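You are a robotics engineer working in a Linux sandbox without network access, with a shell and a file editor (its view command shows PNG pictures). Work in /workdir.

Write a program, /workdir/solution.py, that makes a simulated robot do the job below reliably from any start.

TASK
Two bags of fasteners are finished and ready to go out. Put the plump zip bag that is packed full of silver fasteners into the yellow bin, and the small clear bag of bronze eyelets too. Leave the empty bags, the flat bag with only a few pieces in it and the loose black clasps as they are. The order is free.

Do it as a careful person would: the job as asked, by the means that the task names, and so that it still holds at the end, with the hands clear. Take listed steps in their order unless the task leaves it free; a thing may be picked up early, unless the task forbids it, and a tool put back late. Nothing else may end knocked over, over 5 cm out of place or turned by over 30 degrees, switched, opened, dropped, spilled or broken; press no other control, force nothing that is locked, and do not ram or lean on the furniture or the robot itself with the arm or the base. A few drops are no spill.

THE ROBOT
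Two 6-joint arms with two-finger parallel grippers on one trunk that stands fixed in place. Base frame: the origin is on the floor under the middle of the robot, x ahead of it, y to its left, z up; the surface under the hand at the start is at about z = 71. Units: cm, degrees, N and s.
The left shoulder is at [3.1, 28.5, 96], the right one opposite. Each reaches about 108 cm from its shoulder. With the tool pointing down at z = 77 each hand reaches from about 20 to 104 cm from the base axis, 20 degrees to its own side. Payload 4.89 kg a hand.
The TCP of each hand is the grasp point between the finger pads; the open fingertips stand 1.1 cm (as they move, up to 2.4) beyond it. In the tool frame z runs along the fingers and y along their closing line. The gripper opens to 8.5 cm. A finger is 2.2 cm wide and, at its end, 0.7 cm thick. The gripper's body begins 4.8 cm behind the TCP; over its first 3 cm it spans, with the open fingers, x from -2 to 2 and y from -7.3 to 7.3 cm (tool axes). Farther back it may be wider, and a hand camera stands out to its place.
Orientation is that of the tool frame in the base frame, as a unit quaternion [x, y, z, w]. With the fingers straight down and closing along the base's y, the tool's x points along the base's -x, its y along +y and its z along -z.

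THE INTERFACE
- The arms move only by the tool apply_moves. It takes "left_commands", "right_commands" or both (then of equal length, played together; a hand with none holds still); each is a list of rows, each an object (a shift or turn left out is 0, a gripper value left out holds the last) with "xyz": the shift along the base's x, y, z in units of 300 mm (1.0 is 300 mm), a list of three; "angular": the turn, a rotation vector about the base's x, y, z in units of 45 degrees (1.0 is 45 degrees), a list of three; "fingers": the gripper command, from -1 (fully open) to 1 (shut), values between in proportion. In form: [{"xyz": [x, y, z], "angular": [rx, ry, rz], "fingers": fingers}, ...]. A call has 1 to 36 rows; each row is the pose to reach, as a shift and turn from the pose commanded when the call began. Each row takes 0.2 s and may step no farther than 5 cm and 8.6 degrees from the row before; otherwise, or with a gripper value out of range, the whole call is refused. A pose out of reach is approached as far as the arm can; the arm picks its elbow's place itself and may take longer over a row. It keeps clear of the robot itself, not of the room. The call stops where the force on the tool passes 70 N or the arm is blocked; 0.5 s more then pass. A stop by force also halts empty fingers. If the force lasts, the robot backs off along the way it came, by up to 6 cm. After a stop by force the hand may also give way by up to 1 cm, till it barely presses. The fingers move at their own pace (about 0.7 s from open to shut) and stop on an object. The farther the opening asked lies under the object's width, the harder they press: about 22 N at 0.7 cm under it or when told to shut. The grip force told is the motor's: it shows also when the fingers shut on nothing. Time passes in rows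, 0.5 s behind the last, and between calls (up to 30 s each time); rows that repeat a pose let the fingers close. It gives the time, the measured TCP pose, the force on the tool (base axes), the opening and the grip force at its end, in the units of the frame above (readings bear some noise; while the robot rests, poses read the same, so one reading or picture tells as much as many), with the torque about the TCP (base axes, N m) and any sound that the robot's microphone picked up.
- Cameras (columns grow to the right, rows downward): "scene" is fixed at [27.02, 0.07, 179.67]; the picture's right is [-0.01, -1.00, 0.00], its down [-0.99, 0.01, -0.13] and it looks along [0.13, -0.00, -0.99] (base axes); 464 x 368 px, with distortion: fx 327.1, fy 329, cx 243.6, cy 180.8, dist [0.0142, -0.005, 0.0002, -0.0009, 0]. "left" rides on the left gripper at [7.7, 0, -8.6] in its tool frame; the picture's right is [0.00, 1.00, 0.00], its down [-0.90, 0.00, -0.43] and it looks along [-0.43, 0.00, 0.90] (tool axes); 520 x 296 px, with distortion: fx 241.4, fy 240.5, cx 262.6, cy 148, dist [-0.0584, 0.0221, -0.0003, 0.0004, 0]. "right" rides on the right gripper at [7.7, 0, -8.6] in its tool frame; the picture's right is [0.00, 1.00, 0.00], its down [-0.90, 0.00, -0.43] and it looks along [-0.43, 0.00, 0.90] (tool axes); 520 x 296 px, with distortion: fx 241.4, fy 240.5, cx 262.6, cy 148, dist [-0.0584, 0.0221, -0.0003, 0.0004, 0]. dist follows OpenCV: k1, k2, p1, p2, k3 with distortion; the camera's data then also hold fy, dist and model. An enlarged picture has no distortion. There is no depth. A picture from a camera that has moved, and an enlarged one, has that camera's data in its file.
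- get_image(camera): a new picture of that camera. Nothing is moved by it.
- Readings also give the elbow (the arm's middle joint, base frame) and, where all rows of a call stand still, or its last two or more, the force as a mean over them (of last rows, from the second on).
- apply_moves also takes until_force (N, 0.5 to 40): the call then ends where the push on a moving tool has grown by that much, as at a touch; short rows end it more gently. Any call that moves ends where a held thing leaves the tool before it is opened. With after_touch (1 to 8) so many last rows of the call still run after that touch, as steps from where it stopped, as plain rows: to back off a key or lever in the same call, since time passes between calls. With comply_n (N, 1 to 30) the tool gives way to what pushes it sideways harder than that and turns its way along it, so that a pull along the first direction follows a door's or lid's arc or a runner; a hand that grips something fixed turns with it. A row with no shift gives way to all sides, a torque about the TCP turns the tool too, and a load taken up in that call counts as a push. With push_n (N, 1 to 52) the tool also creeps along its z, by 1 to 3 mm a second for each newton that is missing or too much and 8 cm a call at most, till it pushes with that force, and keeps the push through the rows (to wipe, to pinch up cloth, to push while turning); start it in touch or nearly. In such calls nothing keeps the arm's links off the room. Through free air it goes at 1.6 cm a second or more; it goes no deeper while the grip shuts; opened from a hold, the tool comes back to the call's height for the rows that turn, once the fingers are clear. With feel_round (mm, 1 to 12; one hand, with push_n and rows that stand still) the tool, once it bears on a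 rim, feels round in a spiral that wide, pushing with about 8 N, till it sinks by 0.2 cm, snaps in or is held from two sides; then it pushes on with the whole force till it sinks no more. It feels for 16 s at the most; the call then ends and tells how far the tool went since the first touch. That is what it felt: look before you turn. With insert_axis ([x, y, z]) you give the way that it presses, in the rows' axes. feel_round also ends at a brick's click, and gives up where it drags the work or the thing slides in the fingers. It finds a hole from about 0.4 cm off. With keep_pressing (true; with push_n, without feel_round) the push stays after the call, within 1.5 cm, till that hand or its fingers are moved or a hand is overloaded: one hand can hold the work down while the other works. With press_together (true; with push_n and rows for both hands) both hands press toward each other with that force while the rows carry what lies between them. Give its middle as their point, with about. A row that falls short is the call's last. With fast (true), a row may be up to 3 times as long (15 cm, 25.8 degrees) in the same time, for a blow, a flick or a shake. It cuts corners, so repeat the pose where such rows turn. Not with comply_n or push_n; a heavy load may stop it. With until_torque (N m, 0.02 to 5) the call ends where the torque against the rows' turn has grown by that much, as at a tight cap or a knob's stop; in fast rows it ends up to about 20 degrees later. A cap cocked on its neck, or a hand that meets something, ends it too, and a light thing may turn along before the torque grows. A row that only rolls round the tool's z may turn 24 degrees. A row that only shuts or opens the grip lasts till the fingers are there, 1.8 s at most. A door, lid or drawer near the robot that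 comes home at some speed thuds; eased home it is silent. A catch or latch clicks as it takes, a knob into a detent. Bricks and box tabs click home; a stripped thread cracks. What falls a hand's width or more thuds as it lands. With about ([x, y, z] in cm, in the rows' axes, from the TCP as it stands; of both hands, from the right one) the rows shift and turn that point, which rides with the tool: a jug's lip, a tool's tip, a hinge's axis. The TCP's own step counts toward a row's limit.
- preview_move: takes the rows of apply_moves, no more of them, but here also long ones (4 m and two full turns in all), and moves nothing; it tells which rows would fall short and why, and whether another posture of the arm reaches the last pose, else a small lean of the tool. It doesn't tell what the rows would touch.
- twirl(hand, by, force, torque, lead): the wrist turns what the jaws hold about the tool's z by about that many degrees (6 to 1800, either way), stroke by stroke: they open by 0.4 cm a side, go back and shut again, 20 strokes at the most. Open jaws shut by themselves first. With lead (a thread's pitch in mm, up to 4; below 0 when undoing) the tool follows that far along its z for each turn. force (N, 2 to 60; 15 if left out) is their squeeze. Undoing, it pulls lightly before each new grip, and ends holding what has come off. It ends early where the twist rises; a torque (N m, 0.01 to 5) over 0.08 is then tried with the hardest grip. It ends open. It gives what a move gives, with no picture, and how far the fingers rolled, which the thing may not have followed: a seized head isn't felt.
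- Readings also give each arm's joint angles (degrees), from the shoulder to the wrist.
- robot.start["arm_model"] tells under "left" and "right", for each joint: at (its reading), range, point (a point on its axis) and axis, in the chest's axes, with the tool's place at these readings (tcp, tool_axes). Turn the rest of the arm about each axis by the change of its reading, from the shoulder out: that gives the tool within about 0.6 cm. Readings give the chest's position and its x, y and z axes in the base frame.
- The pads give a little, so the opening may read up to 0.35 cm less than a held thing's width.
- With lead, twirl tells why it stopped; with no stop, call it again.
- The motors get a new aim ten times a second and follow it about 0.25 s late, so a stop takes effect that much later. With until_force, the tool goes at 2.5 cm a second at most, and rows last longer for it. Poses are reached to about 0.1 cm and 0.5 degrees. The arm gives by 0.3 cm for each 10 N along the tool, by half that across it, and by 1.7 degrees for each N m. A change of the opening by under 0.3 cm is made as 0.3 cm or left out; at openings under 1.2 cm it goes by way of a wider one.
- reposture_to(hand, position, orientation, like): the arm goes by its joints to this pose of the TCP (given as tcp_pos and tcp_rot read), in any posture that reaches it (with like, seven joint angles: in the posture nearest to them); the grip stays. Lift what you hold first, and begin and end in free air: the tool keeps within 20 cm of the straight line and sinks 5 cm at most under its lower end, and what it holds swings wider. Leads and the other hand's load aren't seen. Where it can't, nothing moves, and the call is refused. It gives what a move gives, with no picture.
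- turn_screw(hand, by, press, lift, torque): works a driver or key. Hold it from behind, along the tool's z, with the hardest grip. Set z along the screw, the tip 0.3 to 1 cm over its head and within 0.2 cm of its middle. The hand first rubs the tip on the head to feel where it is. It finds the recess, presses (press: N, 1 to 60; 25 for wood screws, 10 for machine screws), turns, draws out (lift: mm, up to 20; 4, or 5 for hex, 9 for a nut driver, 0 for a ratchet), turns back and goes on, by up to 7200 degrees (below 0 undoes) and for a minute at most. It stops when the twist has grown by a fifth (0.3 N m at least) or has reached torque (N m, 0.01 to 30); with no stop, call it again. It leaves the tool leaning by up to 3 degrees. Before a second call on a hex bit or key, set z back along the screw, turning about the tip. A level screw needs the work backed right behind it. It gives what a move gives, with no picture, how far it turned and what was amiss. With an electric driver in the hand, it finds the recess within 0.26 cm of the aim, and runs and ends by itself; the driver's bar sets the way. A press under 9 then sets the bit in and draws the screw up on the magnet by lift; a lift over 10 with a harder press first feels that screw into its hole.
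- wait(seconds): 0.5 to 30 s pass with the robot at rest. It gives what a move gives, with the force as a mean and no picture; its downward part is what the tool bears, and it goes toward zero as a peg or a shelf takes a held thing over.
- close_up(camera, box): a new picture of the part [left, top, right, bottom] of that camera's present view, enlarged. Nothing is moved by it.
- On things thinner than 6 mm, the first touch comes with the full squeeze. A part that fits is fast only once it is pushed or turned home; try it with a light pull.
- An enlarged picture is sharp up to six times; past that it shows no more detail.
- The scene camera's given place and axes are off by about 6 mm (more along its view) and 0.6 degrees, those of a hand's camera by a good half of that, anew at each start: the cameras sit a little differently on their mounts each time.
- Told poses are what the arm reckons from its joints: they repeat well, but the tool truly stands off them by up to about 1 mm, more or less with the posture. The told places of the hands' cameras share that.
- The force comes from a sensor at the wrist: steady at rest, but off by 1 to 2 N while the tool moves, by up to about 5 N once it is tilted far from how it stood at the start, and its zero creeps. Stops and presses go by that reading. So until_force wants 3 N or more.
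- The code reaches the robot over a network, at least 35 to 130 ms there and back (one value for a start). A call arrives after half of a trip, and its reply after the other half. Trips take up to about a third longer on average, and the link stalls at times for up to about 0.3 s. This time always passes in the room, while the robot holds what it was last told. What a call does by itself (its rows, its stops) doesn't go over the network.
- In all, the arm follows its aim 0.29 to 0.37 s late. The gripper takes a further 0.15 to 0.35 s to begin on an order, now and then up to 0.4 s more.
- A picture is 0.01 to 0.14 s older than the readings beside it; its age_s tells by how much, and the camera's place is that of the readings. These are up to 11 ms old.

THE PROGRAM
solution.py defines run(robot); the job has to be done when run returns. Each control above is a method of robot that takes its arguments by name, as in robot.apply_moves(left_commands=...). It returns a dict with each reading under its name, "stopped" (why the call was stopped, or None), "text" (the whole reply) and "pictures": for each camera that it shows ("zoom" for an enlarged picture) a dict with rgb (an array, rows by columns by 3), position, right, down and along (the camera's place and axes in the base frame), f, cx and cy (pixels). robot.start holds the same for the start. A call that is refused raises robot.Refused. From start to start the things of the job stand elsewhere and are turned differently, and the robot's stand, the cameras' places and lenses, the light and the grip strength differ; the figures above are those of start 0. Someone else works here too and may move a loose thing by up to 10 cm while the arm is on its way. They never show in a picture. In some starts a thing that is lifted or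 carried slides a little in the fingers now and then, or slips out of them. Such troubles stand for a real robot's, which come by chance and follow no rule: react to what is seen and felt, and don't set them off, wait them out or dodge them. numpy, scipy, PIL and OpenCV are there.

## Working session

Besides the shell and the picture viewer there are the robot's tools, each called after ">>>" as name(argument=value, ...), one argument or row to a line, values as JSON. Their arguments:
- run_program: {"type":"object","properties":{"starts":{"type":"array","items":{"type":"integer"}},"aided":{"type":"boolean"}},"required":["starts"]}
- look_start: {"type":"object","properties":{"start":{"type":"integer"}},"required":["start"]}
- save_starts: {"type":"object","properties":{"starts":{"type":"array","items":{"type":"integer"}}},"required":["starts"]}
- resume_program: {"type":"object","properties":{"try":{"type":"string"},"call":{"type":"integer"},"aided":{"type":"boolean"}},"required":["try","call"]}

Start 0 reads:
clock: 0.0
left_tcp_pos: [52.98, 18.32, 98.56]
left_tcp_rot: [0.0, 1.0, 0.0, 0.0]
left_force: [0.0, 0.0, 0.0]
left_wrist_torque: [0.0, 0.0, 0.0]
left_finger_gap: 8.51
left_grip_force: 0.0
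left_joint angles: [12.0, 6.5, 0.0, 106.7, 113.3, 90.0, 12.0]
left_elbow: [10.6, 40.31, 138.17]
right_tcp_pos: [65.3, -28.18, 98.54]
right_tcp_rot: [0.0, 1.0, 0.0, 0.0]
right_force: [0.0, 0.0, 0.0]
right_wrist_torque: [0.0, 0.0, 0.0]
right_finger_gap: 8.51
right_grip_force: 0.1
right_joint angles: [0.4, 17.4, 0.0, 93.3, 110.6, 90.0, 0.4]
right_elbow: [18.71, -41.17, 136.6]
chest position: [-0.0, 0.02, 96.01]
chest axes: [[1.0, 0.0, 0.0], [0.0, 1.0, 0.0], [0.0, 0.0, 1.0]]
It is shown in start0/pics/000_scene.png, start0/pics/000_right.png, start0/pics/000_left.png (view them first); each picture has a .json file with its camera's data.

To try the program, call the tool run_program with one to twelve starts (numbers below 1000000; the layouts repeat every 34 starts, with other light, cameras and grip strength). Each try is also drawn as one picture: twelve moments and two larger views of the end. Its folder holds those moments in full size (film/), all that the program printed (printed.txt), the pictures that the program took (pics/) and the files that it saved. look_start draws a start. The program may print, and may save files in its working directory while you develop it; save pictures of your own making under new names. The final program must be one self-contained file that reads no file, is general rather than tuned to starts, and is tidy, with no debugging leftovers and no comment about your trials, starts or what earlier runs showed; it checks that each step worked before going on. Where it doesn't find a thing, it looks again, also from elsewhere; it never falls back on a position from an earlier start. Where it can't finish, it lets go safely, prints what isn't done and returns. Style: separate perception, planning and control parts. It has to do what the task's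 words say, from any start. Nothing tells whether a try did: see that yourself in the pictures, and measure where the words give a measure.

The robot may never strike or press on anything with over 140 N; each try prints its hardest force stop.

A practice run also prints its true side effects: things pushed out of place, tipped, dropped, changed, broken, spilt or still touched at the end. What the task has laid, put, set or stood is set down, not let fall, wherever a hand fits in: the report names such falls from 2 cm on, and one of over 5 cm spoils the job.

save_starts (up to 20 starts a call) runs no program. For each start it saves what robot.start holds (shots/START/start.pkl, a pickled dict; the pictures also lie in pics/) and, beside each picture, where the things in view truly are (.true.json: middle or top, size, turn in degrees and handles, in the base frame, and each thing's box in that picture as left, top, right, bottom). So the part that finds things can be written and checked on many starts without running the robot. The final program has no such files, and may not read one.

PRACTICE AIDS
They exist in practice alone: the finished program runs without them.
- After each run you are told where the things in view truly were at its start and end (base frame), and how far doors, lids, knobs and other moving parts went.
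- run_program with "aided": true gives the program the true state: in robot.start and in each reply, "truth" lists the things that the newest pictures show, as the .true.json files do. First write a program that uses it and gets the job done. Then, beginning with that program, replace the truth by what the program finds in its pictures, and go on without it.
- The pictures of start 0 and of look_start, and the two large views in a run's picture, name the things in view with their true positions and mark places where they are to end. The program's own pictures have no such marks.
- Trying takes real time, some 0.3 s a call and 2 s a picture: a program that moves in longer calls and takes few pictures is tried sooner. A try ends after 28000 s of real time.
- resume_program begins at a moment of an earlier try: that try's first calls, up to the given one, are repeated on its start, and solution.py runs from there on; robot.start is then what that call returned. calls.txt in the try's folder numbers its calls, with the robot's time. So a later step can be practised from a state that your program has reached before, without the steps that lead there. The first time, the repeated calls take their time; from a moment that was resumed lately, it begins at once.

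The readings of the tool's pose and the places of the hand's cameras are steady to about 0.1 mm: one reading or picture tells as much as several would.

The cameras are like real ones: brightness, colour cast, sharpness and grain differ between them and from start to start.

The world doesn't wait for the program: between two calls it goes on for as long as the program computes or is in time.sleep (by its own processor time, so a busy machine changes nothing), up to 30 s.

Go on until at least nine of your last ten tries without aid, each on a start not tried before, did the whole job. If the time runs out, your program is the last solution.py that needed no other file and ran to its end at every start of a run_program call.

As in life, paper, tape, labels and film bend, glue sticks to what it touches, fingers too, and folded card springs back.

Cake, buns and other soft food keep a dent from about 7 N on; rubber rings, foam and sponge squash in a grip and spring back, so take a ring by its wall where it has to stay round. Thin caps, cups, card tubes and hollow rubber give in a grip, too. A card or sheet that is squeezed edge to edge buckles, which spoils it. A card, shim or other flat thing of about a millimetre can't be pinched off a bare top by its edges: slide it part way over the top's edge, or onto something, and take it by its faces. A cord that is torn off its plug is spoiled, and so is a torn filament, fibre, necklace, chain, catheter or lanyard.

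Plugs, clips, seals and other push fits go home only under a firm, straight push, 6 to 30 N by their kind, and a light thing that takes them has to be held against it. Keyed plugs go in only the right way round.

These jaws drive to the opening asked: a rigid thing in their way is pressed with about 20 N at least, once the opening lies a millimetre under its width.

```bash
cd /workdir; ls -laR . | head -50; cat start0/pics/*.json; nproc; free -g; python3 -c "import cv2, numpy, scipy; print(cv2.__version__, numpy.__version__, scipy.__version__)"; pip list 2>/dev/null
```

```text
.:
total 16
drwxr-xr-x  4 agent agent 4096 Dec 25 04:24 .
drwxr-xr-x 22 root  root  4096 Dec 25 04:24 ..
drwxr-xr-x  2 agent agent 4096 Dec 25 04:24 pics
drwxr-xr-x  3 agent agent 4096 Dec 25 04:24 start0

./pics:
total 8
drwxr-xr-x 2 agent agent 4096 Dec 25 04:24 .
drwxr-xr-x 4 agent agent 4096 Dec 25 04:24 ..

./start0:
total 12
drwxr-xr-x 3 agent agent 4096 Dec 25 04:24 .
drwxr-xr-x 4 agent agent 4096 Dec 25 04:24 ..
drwxr-xr-x 2 agent agent 4096 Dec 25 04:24 pics

./start0/pics:
total 764
drwxr-xr-x 2 agent agent   4096 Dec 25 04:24 .
drwxr-xr-x 3 agent agent   4096 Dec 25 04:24 ..
-rw-r--r-- 1 agent agent    273 Jan  1  1970 000_left.json
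-rw-r--r-- 1 agent agent 275888 Jan  1  1970 000_left.png
-rw-r--r-- 1 agent agent    273 Jan  1  1970 000_right.json
-rw-r--r-- 1 agent agent 218149 Jan  1  1970 000_right.png
-rw-r--r-- 1 agent agent    268 Jan  1  1970 000_scene.json
-rw-r--r-- 1 agent agent 260475 Jan  1  1970 000_scene.png
{"position": [45.29, 18.35, 107.23], "right": [-0.0017, 1.0, -0.0003], "down": [0.9025, 0.0017, 0.4308], "along": [0.4308, 0.0005, -0.9025], "f": 241.4, "cx": 262.6, "cy": 148.0, "fy": 240.5, "dist": [-0.0584, 0.0221, -0.0003, 0.0004, 0], "model": "radial", "age_s": 0.092}{"position": [57.67, -28.18, 107.16], "right": [-0.0014, 1.0, 0.0001], "down": [0.9026, 0.0012, 0.4305], "along": [0.4305, 0.0007, -0.9026], "f": 241.4, "cx": 262.6, "cy": 148.0, "fy": 240.5, "dist": [-0.0584, 0.0221, -0.0003, 0.0004, 0], "model": "radial", "age_s": 0.091}{"position": [27.02, 0.07, 179.67], "right": [-0.0077, -1.0, 0.0], "down": [-0.9914, 0.0076, -0.131], "along": [0.131, -0.001, -0.9914], "f": 327.1, "cx": 243.6, "cy": 180.8, "fy": 329.0, "dist": [0.0142, -0.005, 0.0002, -0.0009, 0], "model": "radial", "age_s": 0.076}2
               total        used        free      shared  buff/cache   available
Mem:               3           0           3           0           0           3
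Swap:              0           0           0
4.12.0 2.3.5 1.16.1
```

View /workdir/start0/pics/000_scene.png

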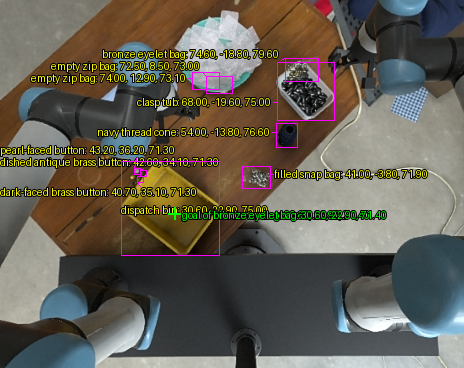

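View /workdir/start0/pics/000_right.png

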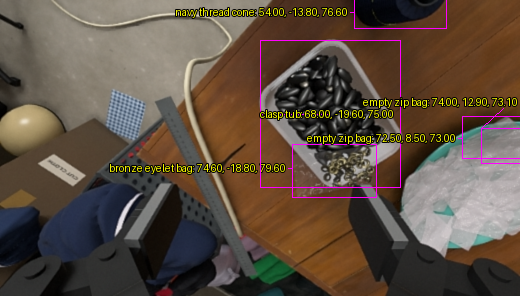

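View /workdir/start0/pics/000_left.png

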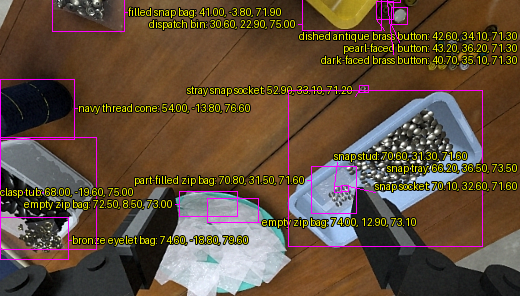

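>>> save_starts(
  starts=[0,1,2,3,4,5,6,7,8,9,10,11,12,13,14,15,16,17,18,19],
)

```text
shots/0: start.pkl, pics/000_scene.true.json, pics/000_right.true.json, pics/000_left.true.json
shots/1: start.pkl, pics/000_scene.true.json, pics/000_right.true.json, pics/000_left.true.json
shots/2: start.pkl, pics/000_scene.true.json, pics/000_right.true.json, pics/000_left.true.json
shots/3: start.pkl, pics/000_scene.true.json, pics/000_right.true.json, pics/000_left.true.json
shots/4: start.pkl, pics/000_scene.true.json, pics/000_right.true.json, pics/000_left.true.json
shots/5: start.pkl, pics/000_scene.true.json, pics/000_right.true.json, pics/000_left.true.json
shots/6: start.pkl, pics/000_scene.true.json, pics/000_right.true.json, pics/000_left.true.json
shots/7: start.pkl, pics/000_scene.true.json, pics/000_right.true.json, pics/000_left.true.json
shots/8: start.pkl, pics/000_scene.true.json, pics/000_right.true.json, pics/000_left.true.json
shots/9: start.pkl, pics/000_scene.true.json, pics/000_right.true.json, pics/000_left.true.json
shots/10: start.pkl, pics/000_scene.true.json, pics/000_right.true.json, pics/000_left.true.json
shots/11: start.pkl, pics/000_scene.true.json, pics/000_right.true.json, pics/000_left.true.json
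shots/12: start.pkl, pics/000_scene.true.json, pics/000_right.true.json, pics/000_left.true.json
shots/13: start.pkl, pics/000_scene.true.json, pics/000_right.true.json, pics/000_left.true.json
shots/14: start.pkl, pics/000_scene.true.json, pics/000_right.true.json, pics/000_left.true.json
shots/15: start.pkl, pics/000_scene.true.json, pics/000_right.true.json, pics/000_left.true.json
shots/16: start.pkl, pics/000_scene.true.json, pics/000_right.true.json, pics/000_left.true.json
shots/17: start.pkl, pics/000_scene.true.json, pics/000_right.true.json, pics/000_left.true.json
shots/18: start.pkl, pics/000_scene.true.json, pics/000_right.true.json, pics/000_left.true.json
shots/19: start.pkl, pics/000_scene.true.json, pics/000_right.true.json, pics/000_left.true.json
```

>>> save_starts(
  starts=[20,21,22,23,24,25,26,27,28,29,30,31,32,33,34,35,36,37,38,39],
)

```text
shots/20: start.pkl, pics/000_scene.true.json, pics/000_right.true.json, pics/000_left.true.json
shots/21: start.pkl, pics/000_scene.true.json, pics/000_right.true.json, pics/000_left.true.json
shots/22: start.pkl, pics/000_scene.true.json, pics/000_right.true.json, pics/000_left.true.json
shots/23: start.pkl, pics/000_scene.true.json, pics/000_right.true.json, pics/000_left.true.json
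shots/24: start.pkl, pics/000_scene.true.json, pics/000_right.true.json, pics/000_left.true.json
shots/25: start.pkl, pics/000_scene.true.json, pics/000_right.true.json, pics/000_left.true.json
shots/26: start.pkl, pics/000_scene.true.json, pics/000_right.true.json, pics/000_left.true.json
shots/27: start.pkl, pics/000_scene.true.json, pics/000_right.true.json, pics/000_left.true.json
shots/28: start.pkl, pics/000_scene.true.json, pics/000_right.true.json, pics/000_left.true.json
shots/29: start.pkl, pics/000_scene.true.json, pics/000_right.true.json, pics/000_left.true.json
shots/30: start.pkl, pics/000_scene.true.json, pics/000_right.true.json, pics/000_left.true.json
shots/31: start.pkl, pics/000_scene.true.json, pics/000_right.true.json, pics/000_left.true.json
shots/32: start.pkl, pics/000_scene.true.json, pics/000_right.true.json, pics/000_left.true.json
shots/33: start.pkl, pics/000_scene.true.json, pics/000_right.true.json, pics/000_left.true.json
shots/34: start.pkl, pics/000_scene.true.json, pics/000_right.true.json, pics/000_left.true.json
shots/35: start.pkl, pics/000_scene.true.json, pics/000_right.true.json, pics/000_left.true.json
shots/36: start.pkl, pics/000_scene.true.json, pics/000_right.true.json, pics/000_left.true.json
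shots/37: start.pkl, pics/000_scene.true.json, pics/000_right.true.json, pics/000_left.true.json
shots/38: start.pkl, pics/000_scene.true.json, pics/000_right.true.json, pics/000_left.true.json
shots/39: start.pkl, pics/000_scene.true.json, pics/000_right.true.json, pics/000_left.true.json
```

```bash
cd /workdir; ls -R shots/0; cat shots/0/pics/*.true.json; python3 -c "
import pickle
d=pickle.load(open('shots/0/start.pkl','rb'))
for k,v in d.items():
    if k=='pictures':
        for c,p in v.items(): print(c,{a:(b if a!='rgb' else b.shape) for a,b in p.items()})
    else: print(k,v)
"
```

```text
shots/0:
pics
start.pkl

shots/0/pics:
000_left.json
000_left.png
000_left.true.json
000_right.json
000_right.png
000_right.true.json
000_scene.json
000_scene.png
000_scene.true.json
{"time_s": 0.0, "things": [{"name": "filled snap bag", "centre": [41.0, -3.8, 71.9], "size": [5.1, 8.8, 1.7], "yaw": -19.0, "tilt": 1, "foot_top_z": [70.9, 72.8], "box": [52, -2, 124, 31]}, {"name": "dispatch bin", "top": [30.6, 22.9, 71.4], "size": [15.8, 21.8], "yaw": -37.0}, {"name": "bronze eyelet bag", "centre": [74.6, -18.8, 79.6], "size": [5.6, 10.8, 1.7], "yaw": -170.0, "tilt": 10, "foot_top_z": [78.2, 81.0], "box": [0, 217, 68, 259]}, {"name": "clasp tub", "centre": [68.0, -19.6, 75.0], "size": [11.2, 16.6, 8.0], "yaw": 130.0, "tilt": 0, "foot_top_z": [71.0, 79.0], "box": [0, 137, 96, 249]}, {"name": "navy thread cone", "centre": [54.0, -13.8, 76.6], "size": [6.1, 6.1, 11.3], "yaw": 135.0, "tilt": 0, "foot_top_z": [71.0, 82.3], "box": [0, 79, 74, 139]}, {"name": "stray snap socket", "centre": [52.9, 33.1, 71.2], "size": [1.2, 1.1, 0.3], "yaw": 135.0, "tilt": 0, "foot_top_z": [71.0, 71.3], "box": [359, 85, 368, 92]}, {"name": "dished antique brass button", "centre": [42.6, 34.1, 71.3], "size":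 [2.0, 2.0, 0.6], "yaw": 155.0, "tilt": 0, "foot_top_z": [71.0, 71.6], "box": [376, 1, 393, 19]}, {"name": "empty zip bag", "centre": [74.0, 12.9, 73.1], "corners": [[70.5, 8.9, 74.0], [76.3, 8.2, 72.0], [77.6, 17.1, 72.5], [72.0, 17.7, 75.3]], "top_z": 75.3, "box": [207, 198, 258, 222]}, {"name": "empty zip bag", "centre": [72.5, 8.5, 73.0], "corners": [[68.1, 6.3, 75.2], [73.2, 3.1, 73.2], [77.2, 10.9, 71.4], [72.3, 14.0, 73.4]], "top_z": 75.2, "box": [179, 191, 237, 216]}, {"name": "dispatch bin", "centre": [30.6, 22.9, 75.0], "size": [18.0, 24.0, 8.0], "yaw": -37.0, "tilt": 0, "foot_top_z": [71.0, 79.0], "box": [302, -4, 381, 30]}, {"name": "pearl-faced button", "centre": [43.2, 36.2, 71.3], "size": [2.0, 2.0, 0.6], "yaw": -105.0, "tilt": 0, "foot_top_z": [71.0, 71.6], "box": [391, 7, 407, 24]}, {"name": "dark-faced brass button", "centre": [40.7, 35.1, 71.3], "size": [2.0, 2.0, 0.6], "yaw": -145.0, "tilt": 0, "foot_top_z": [71.0, 71.6], "box": [387, -2, 400, 2]}, {"name": "snap tray", "centre": [66.2, 36.5, 73.5], "size": [26.2, 13.0, 5.0], "yaw": 132.0, "tilt": 0, "foot_top_z": [71.0, 76.0], "box": [288, 90, 482, 246]}, {"name": "snap stud", "centre": [70.6, 31.3, 71.6], "size": [1.2, 1.1, 0.3], "yaw": 55.0, "tilt": 0, "foot_top_z": [71.5, 71.8], "box": [334, 186, 341, 192]}, {"name": "part-filled zip bag", "centre": [70.8, 31.5, 71.6], "corners": [[69.1, 26.3, 71.6], [76.2, 31.7, 71.6], [72.5, 36.7, 71.6], [65.3, 31.2, 71.6]], "top_z": 71.9, "box": [311, 166, 356, 213]}, {"name": "snap socket", "centre": [70.1, 32.6, 71.6], "size": [1.2, 1.1, 0.3], "yaw": 95.0, "tilt": 0, "foot_top_z": [71.5, 71.8], "box": [341, 185, 348, 191]}]}{"time_s": 0.0, "things": [{"name": "filled snap bag", "centre": [41.0, -3.8, 71.9], "size": [5.1, 8.8, 1.7], "yaw": -19.0, "tilt": 1, "foot_top_z":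 [70.9, 72.8]}, {"name": "dispatch bin", "top": [30.6, 22.9, 71.4], "size": [15.8, 21.8], "yaw": -37.0}, {"name": "bronze eyelet bag", "centre": [74.6, -18.8, 79.6], "size": [5.6, 10.8, 1.7], "yaw": -170.0, "tilt": 10, "foot_top_z": [78.2, 81.0], "box": [292, 144, 376, 197]}, {"name": "clasp tub", "centre": [68.0, -19.6, 75.0], "size": [11.2, 16.6, 8.0], "yaw": 130.0, "tilt": 0, "foot_top_z": [71.0, 79.0], "box": [260, 40, 400, 187]}, {"name": "navy thread cone", "centre": [54.0, -13.8, 76.6], "size": [6.1, 6.1, 11.3], "yaw": 135.0, "tilt": 0, "foot_top_z": [71.0, 82.3], "box": [354, -3, 446, 28]}, {"name": "stray snap socket", "centre": [52.9, 33.1, 71.2], "size": [1.2, 1.1, 0.3], "yaw": 135.0, "tilt": 0, "foot_top_z": [71.0, 71.3]}, {"name": "dished antique brass button", "centre": [42.6, 34.1, 71.3], "size": [2.0, 2.0, 0.6], "yaw": 155.0, "tilt": 0, "foot_top_z": [71.0, 71.6]}, {"name": "empty zip bag", "centre": [74.0, 12.9, 73.1], "corners": [[70.5, 8.9, 74.0], [76.3, 8.2, 72.0], [77.6, 17.1, 72.5], [72.0, 17.7, 75.3]], "top_z": 75.3, "box": [481, 128, 526, 163]}, {"name": "empty zip bag", "centre": [72.5, 8.5, 73.0], "corners": [[68.1, 6.3, 75.2], [73.2, 3.1, 73.2], [77.2, 10.9, 71.4], [72.3, 14.0, 73.4]], "top_z": 75.2, "box": [462, 116, 526, 158]}, {"name": "dispatch bin", "centre": [30.6, 22.9, 75.0], "size": [18.0, 24.0, 8.0], "yaw": -37.0, "tilt": 0, "foot_top_z": [71.0, 79.0]}, {"name": "pearl-faced button", "centre": [43.2, 36.2, 71.3], "size": [2.0, 2.0, 0.6], "yaw": -105.0, "tilt": 0, "foot_top_z": [71.0, 71.6]}, {"name": "dark-faced brass button", "centre": [40.7, 35.1, 71.3], "size": [2.0, 2.0, 0.6], "yaw": -145.0, "tilt": 0, "foot_top_z": [71.0, 71.6]}, {"name": "snap tray", "centre": [66.2, 36.5, 73.5], "size": [26.2, 13.0, 5.0], "yaw": 132.0, "tilt":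 0, "foot_top_z": [71.0, 76.0]}, {"name": "snap stud", "centre": [70.6, 31.3, 71.6], "size": [1.2, 1.1, 0.3], "yaw": 55.0, "tilt": 0, "foot_top_z": [71.5, 71.8]}, {"name": "part-filled zip bag", "centre": [70.8, 31.5, 71.6], "corners": [[69.1, 26.3, 71.6], [76.2, 31.7, 71.6], [72.5, 36.7, 71.6], [65.3, 31.2, 71.6]], "top_z": 71.9}, {"name": "snap socket", "centre": [70.1, 32.6, 71.6], "size": [1.2, 1.1, 0.3], "yaw": 95.0, "tilt": 0, "foot_top_z": [71.5, 71.8]}]}{"time_s": 0.0, "things": [{"name": "filled snap bag", "centre": [41.0, -3.8, 71.9], "size": [5.1, 8.8, 1.7], "yaw": -19.0, "tilt": 1, "foot_top_z": [70.9, 72.8], "box": [242, 166, 270, 188]}, {"name": "dispatch bin", "top": [30.6, 22.9, 71.4], "size": [15.8, 21.8], "yaw": -37.0}, {"name": "bronze eyelet bag", "centre": [74.6, -18.8, 79.6], "size": [5.6, 10.8, 1.7], "yaw": -170.0, "tilt": 10, "foot_top_z": [78.2, 81.0], "box": [285, 58, 318, 81]}, {"name": "clasp tub", "centre": [68.0, -19.6, 75.0], "size": [11.2, 16.6, 8.0], "yaw": 130.0, "tilt": 0, "foot_top_z": [71.0, 79.0], "box": [277, 62, 334, 120]}, {"name": "navy thread cone", "centre": [54.0, -13.8, 76.6], "size": [6.1, 6.1, 11.3], "yaw": 135.0, "tilt": 0, "foot_top_z": [71.0, 82.3], "box": [276, 123, 297, 147]}, {"name": "stray snap socket", "centre": [52.9, 33.1, 71.2], "size": [1.2, 1.1, 0.3], "yaw": 135.0, "tilt": 0, "foot_top_z": [71.0, 71.3]}, {"name": "dished antique brass button", "centre": [42.6, 34.1, 71.3], "size": [2.0, 2.0, 0.6], "yaw": 155.0, "tilt": 0, "foot_top_z": [71.0, 71.6], "box": [140, 170, 146, 176]}, {"name": "empty zip bag", "centre": [74.0, 12.9, 73.1], "corners": [[70.5, 8.9, 74.0], [76.3, 8.2, 72.0], [77.6, 17.1, 72.5], [72.0, 17.7, 75.3]], "top_z": 75.3, "box": [192, 72, 219, 89]}, {"name": "empty zip bag", "centre": [72.5, 8.5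, 73.0], "corners": [[68.1, 6.3, 75.2], [73.2, 3.1, 73.2], [77.2, 10.9, 71.4], [72.3, 14.0, 73.4]], "top_z": 75.2, "box": [206, 76, 232, 93]}, {"name": "dispatch bin", "centre": [30.6, 22.9, 75.0], "size": [18.0, 24.0, 8.0], "yaw": -37.0, "tilt": 0, "foot_top_z": [71.0, 79.0], "box": [121, 161, 219, 255]}, {"name": "pearl-faced button", "centre": [43.2, 36.2, 71.3], "size": [2.0, 2.0, 0.6], "yaw": -105.0, "tilt": 0, "foot_top_z": [71.0, 71.6], "box": [134, 168, 140, 174]}, {"name": "dark-faced brass button", "centre": [40.7, 35.1, 71.3], "size": [2.0, 2.0, 0.6], "yaw": -145.0, "tilt": 0, "foot_top_z": [71.0, 71.6], "box": [137, 176, 143, 182]}, {"name": "snap tray", "centre": [66.2, 36.5, 73.5], "size": [26.2, 13.0, 5.0], "yaw": 132.0, "tilt": 0, "foot_top_z": [71.0, 76.0]}, {"name": "snap stud", "centre": [70.6, 31.3, 71.6], "size": [1.2, 1.1, 0.3], "yaw": 55.0, "tilt": 0, "foot_top_z": [71.5, 71.8]}, {"name": "part-filled zip bag", "centre": [70.8, 31.5, 71.6], "corners": [[69.1, 26.3, 71.6], [76.2, 31.7, 71.6], [72.5, 36.7, 71.6], [65.3, 31.2, 71.6]], "top_z": 71.9}, {"name": "snap socket", "centre": [70.1, 32.6, 71.6], "size": [1.2, 1.1, 0.3], "yaw": 95.0, "tilt": 0, "foot_top_z": [71.5, 71.8]}]}stopped None
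text clock: 0.0
left_tcp_pos: [52.98, 18.32, 98.56]
left_tcp_rot: [0.0, 1.0, 0.0, 0.0]
left_force: [0.0, 0.0, 0.0]
left_wrist_torque: [0.0, 0.0, 0.0]
left_finger_gap: 8.51
left_grip_force: 0.0
left_joint angles: [12.0, 6.5, 0.0, 106.7, 113.3, 90.0, 12.0]
left_elbow: [10.6, 40.31, 138.17]
right_tcp_pos: [65.3, -28.18, 98.54]
right_tcp_rot: [0.0, 1.0, 0.0, 0.0]
right_force: [0.0, 0.0, 0.0]
right_wrist_torque: [0.0, 0.0, 0.0]
right_finger_gap: 8.51
right_grip_force: 0.1
right_joint angles: [0.4, 17.4, 0.0, 93.3, 110.6, 90.0, 0.4]
right_elbow: [18.71, -41.17, 136.6]
chest position: [-0.0, 0.02, 96.01]
chest axes: [[1.0, 0.0, 0.0], [0.0, 1.0, 0.0], [0.0, 0.0, 1.0]]
clock 0.0
left_tcp_pos [52.98, 18.32, 98.56]
left_tcp_rot [0.0, 1.0, 0.0, 0.0]
left_force [0.0, 0.0, 0.0]
left_wrist_torque [0.0, 0.0, 0.0]
left_finger_gap 8.51
left_grip_force 0.0
left_joint angles [12.0, 6.5, 0.0, 106.7, 113.3, 90.0, 12.0]
left_elbow [10.6, 40.31, 138.17]
right_tcp_pos [65.3, -28.18, 98.54]
right_tcp_rot [0.0, 1.0, 0.0, 0.0]
right_force [0.0, 0.0, 0.0]
right_wrist_torque [0.0, 0.0, 0.0]
right_finger_gap 8.51
right_grip_force 0.1
right_joint angles [0.4, 17.4, 0.0, 93.3, 110.6, 90.0, 0.4]
right_elbow [18.71, -41.17, 136.6]
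chest position [-0.0, 0.02, 96.01]
chest axes [[1.0, 0.0, 0.0], [0.0, 1.0, 0.0], [0.0, 0.0, 1.0]]
scene {'position': array([2.7020e+01, 7.0000e-02, 1.7967e+02]), 'right': array([-0.0077, -1.    ,  0.    ]), 'down': array([-0.9914,  0.0076, -0.131 ]), 'along': array([ 0.131 , -0.001 , -0.9914]), 'f': 327.1, 'cx': 243.6, 'cy': 180.8, 'fy': 329.0, 'dist': array([ 0.0142, -0.005 ,  0.0002, -0.0009,  0.    ]), 'model': 'radial', 'age_s': 0.076, 'rgb': (368, 464, 3)}
right {'position': array([ 57.67, -28.18, 107.16]), 'right': array([-1.4e-03,  1.0e+00,  1.0e-04]), 'down': array([0.9026, 0.0012, 0.4305]), 'along': array([ 4.305e-01,  7.000e-04, -9.026e-01]), 'f': 241.4, 'cx': 262.6, 'cy': 148.0, 'fy': 240.5, 'dist': array([-0.0584,  0.0221, -0.0003,  0.0004,  0.    ]), 'model': 'radial', 'age_s': 0.091, 'rgb': (296, 520, 3)}
left {'position': array([ 45.29,  18.35, 107.23]), 'right': array([-1.7e-03,  1.0e+00, -3.0e-04]), 'down': array([0.9025, 0.0017, 0.4308]), 'along': array([ 4.308e-01,  5.000e-04, -9.025e-01]), 'f': 241.4, 'cx': 262.6, 'cy': 148.0, 'fy': 240.5, 'dist': array([-0.0584,  0.0221, -0.0003,  0.0004,  0.    ]), 'model': 'radial', 'age_s': 0.092, 'rgb': (296, 520, 3)}
arm_model {'left': {'at': [11.99, 6.52, 0.0, 106.7, 113.26, 89.98, 12.02], 'range': [[-170.0, 170.0], [-95.0, 112.0], [0.0, 0.0], [2.0, 164.0], [-66.0, 273.0], [-170.0, 170.0], [-175.0, 175.0]], 'point': [[6.0, 42.0, 0.0], [3.13, 28.5, 0.0], [3.13, 28.5, 0.0], [10.58, 40.31, 42.23], [45.81, 32.83, 26.77], [43.18, 20.4, 26.77], [52.96, 18.32, 16.77]], 'axis': [[0.0, 0.0, -1.0], [0.2078, 0.9782, 0.0], [0.0, 0.0, 0.0], [0.2078, 0.9782, 0.0], [-0.2078, -0.9782, 0.0], [0.9782, -0.2078, 0.0005], [-0.0004, 0.0005, 1.0]], 'slides': [False, False, False, False, False, False, False], 'tcp': [52.97, 18.32, 2.57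], 'tool_axes': [[-1.0, -0.0005, -0.0004], [-0.0005, 1.0, -0.0005], [0.0004, -0.0005, -1.0]]}, 'right': {'at': [0.39, 17.38, 0.0, 93.26, 110.63, 89.99, 0.39], 'range': [[-170.0, 170.0], [-95.0, 112.0], [0.0, 0.0], [2.0, 164.0], [-66.0, 273.0], [-170.0, 170.0], [-175.0, 175.0]], 'point': [[6.0, -42.0, 0.0], [5.91, -28.2, 0.0], [5.91, -28.2, 0.0], [18.69, -41.21, 40.56], [55.37, -40.96, 26.74], [55.28, -28.26, 26.74], [65.28, -28.19, 16.74]], 'axis': [[0.0, 0.0, 1.0], [-0.0069, 1.0, 0.0], [0.0, 0.0, 0.0], [-0.0069, 1.0, 0.0], [0.0069, -1.0, 0.0], [-1.0, -0.0069, 0.0001], [-0.0001, 0.0002, -1.0]], 'slides': [False, False, False, False, False, False, False], 'tcp': [65.28, -28.19, 2.54], 'tool_axes': [[-1.0, -0.0001, 0.0001], [-0.0001, 1.0, 0.0002], [-0.0001, 0.0002, -1.0]]}}
```

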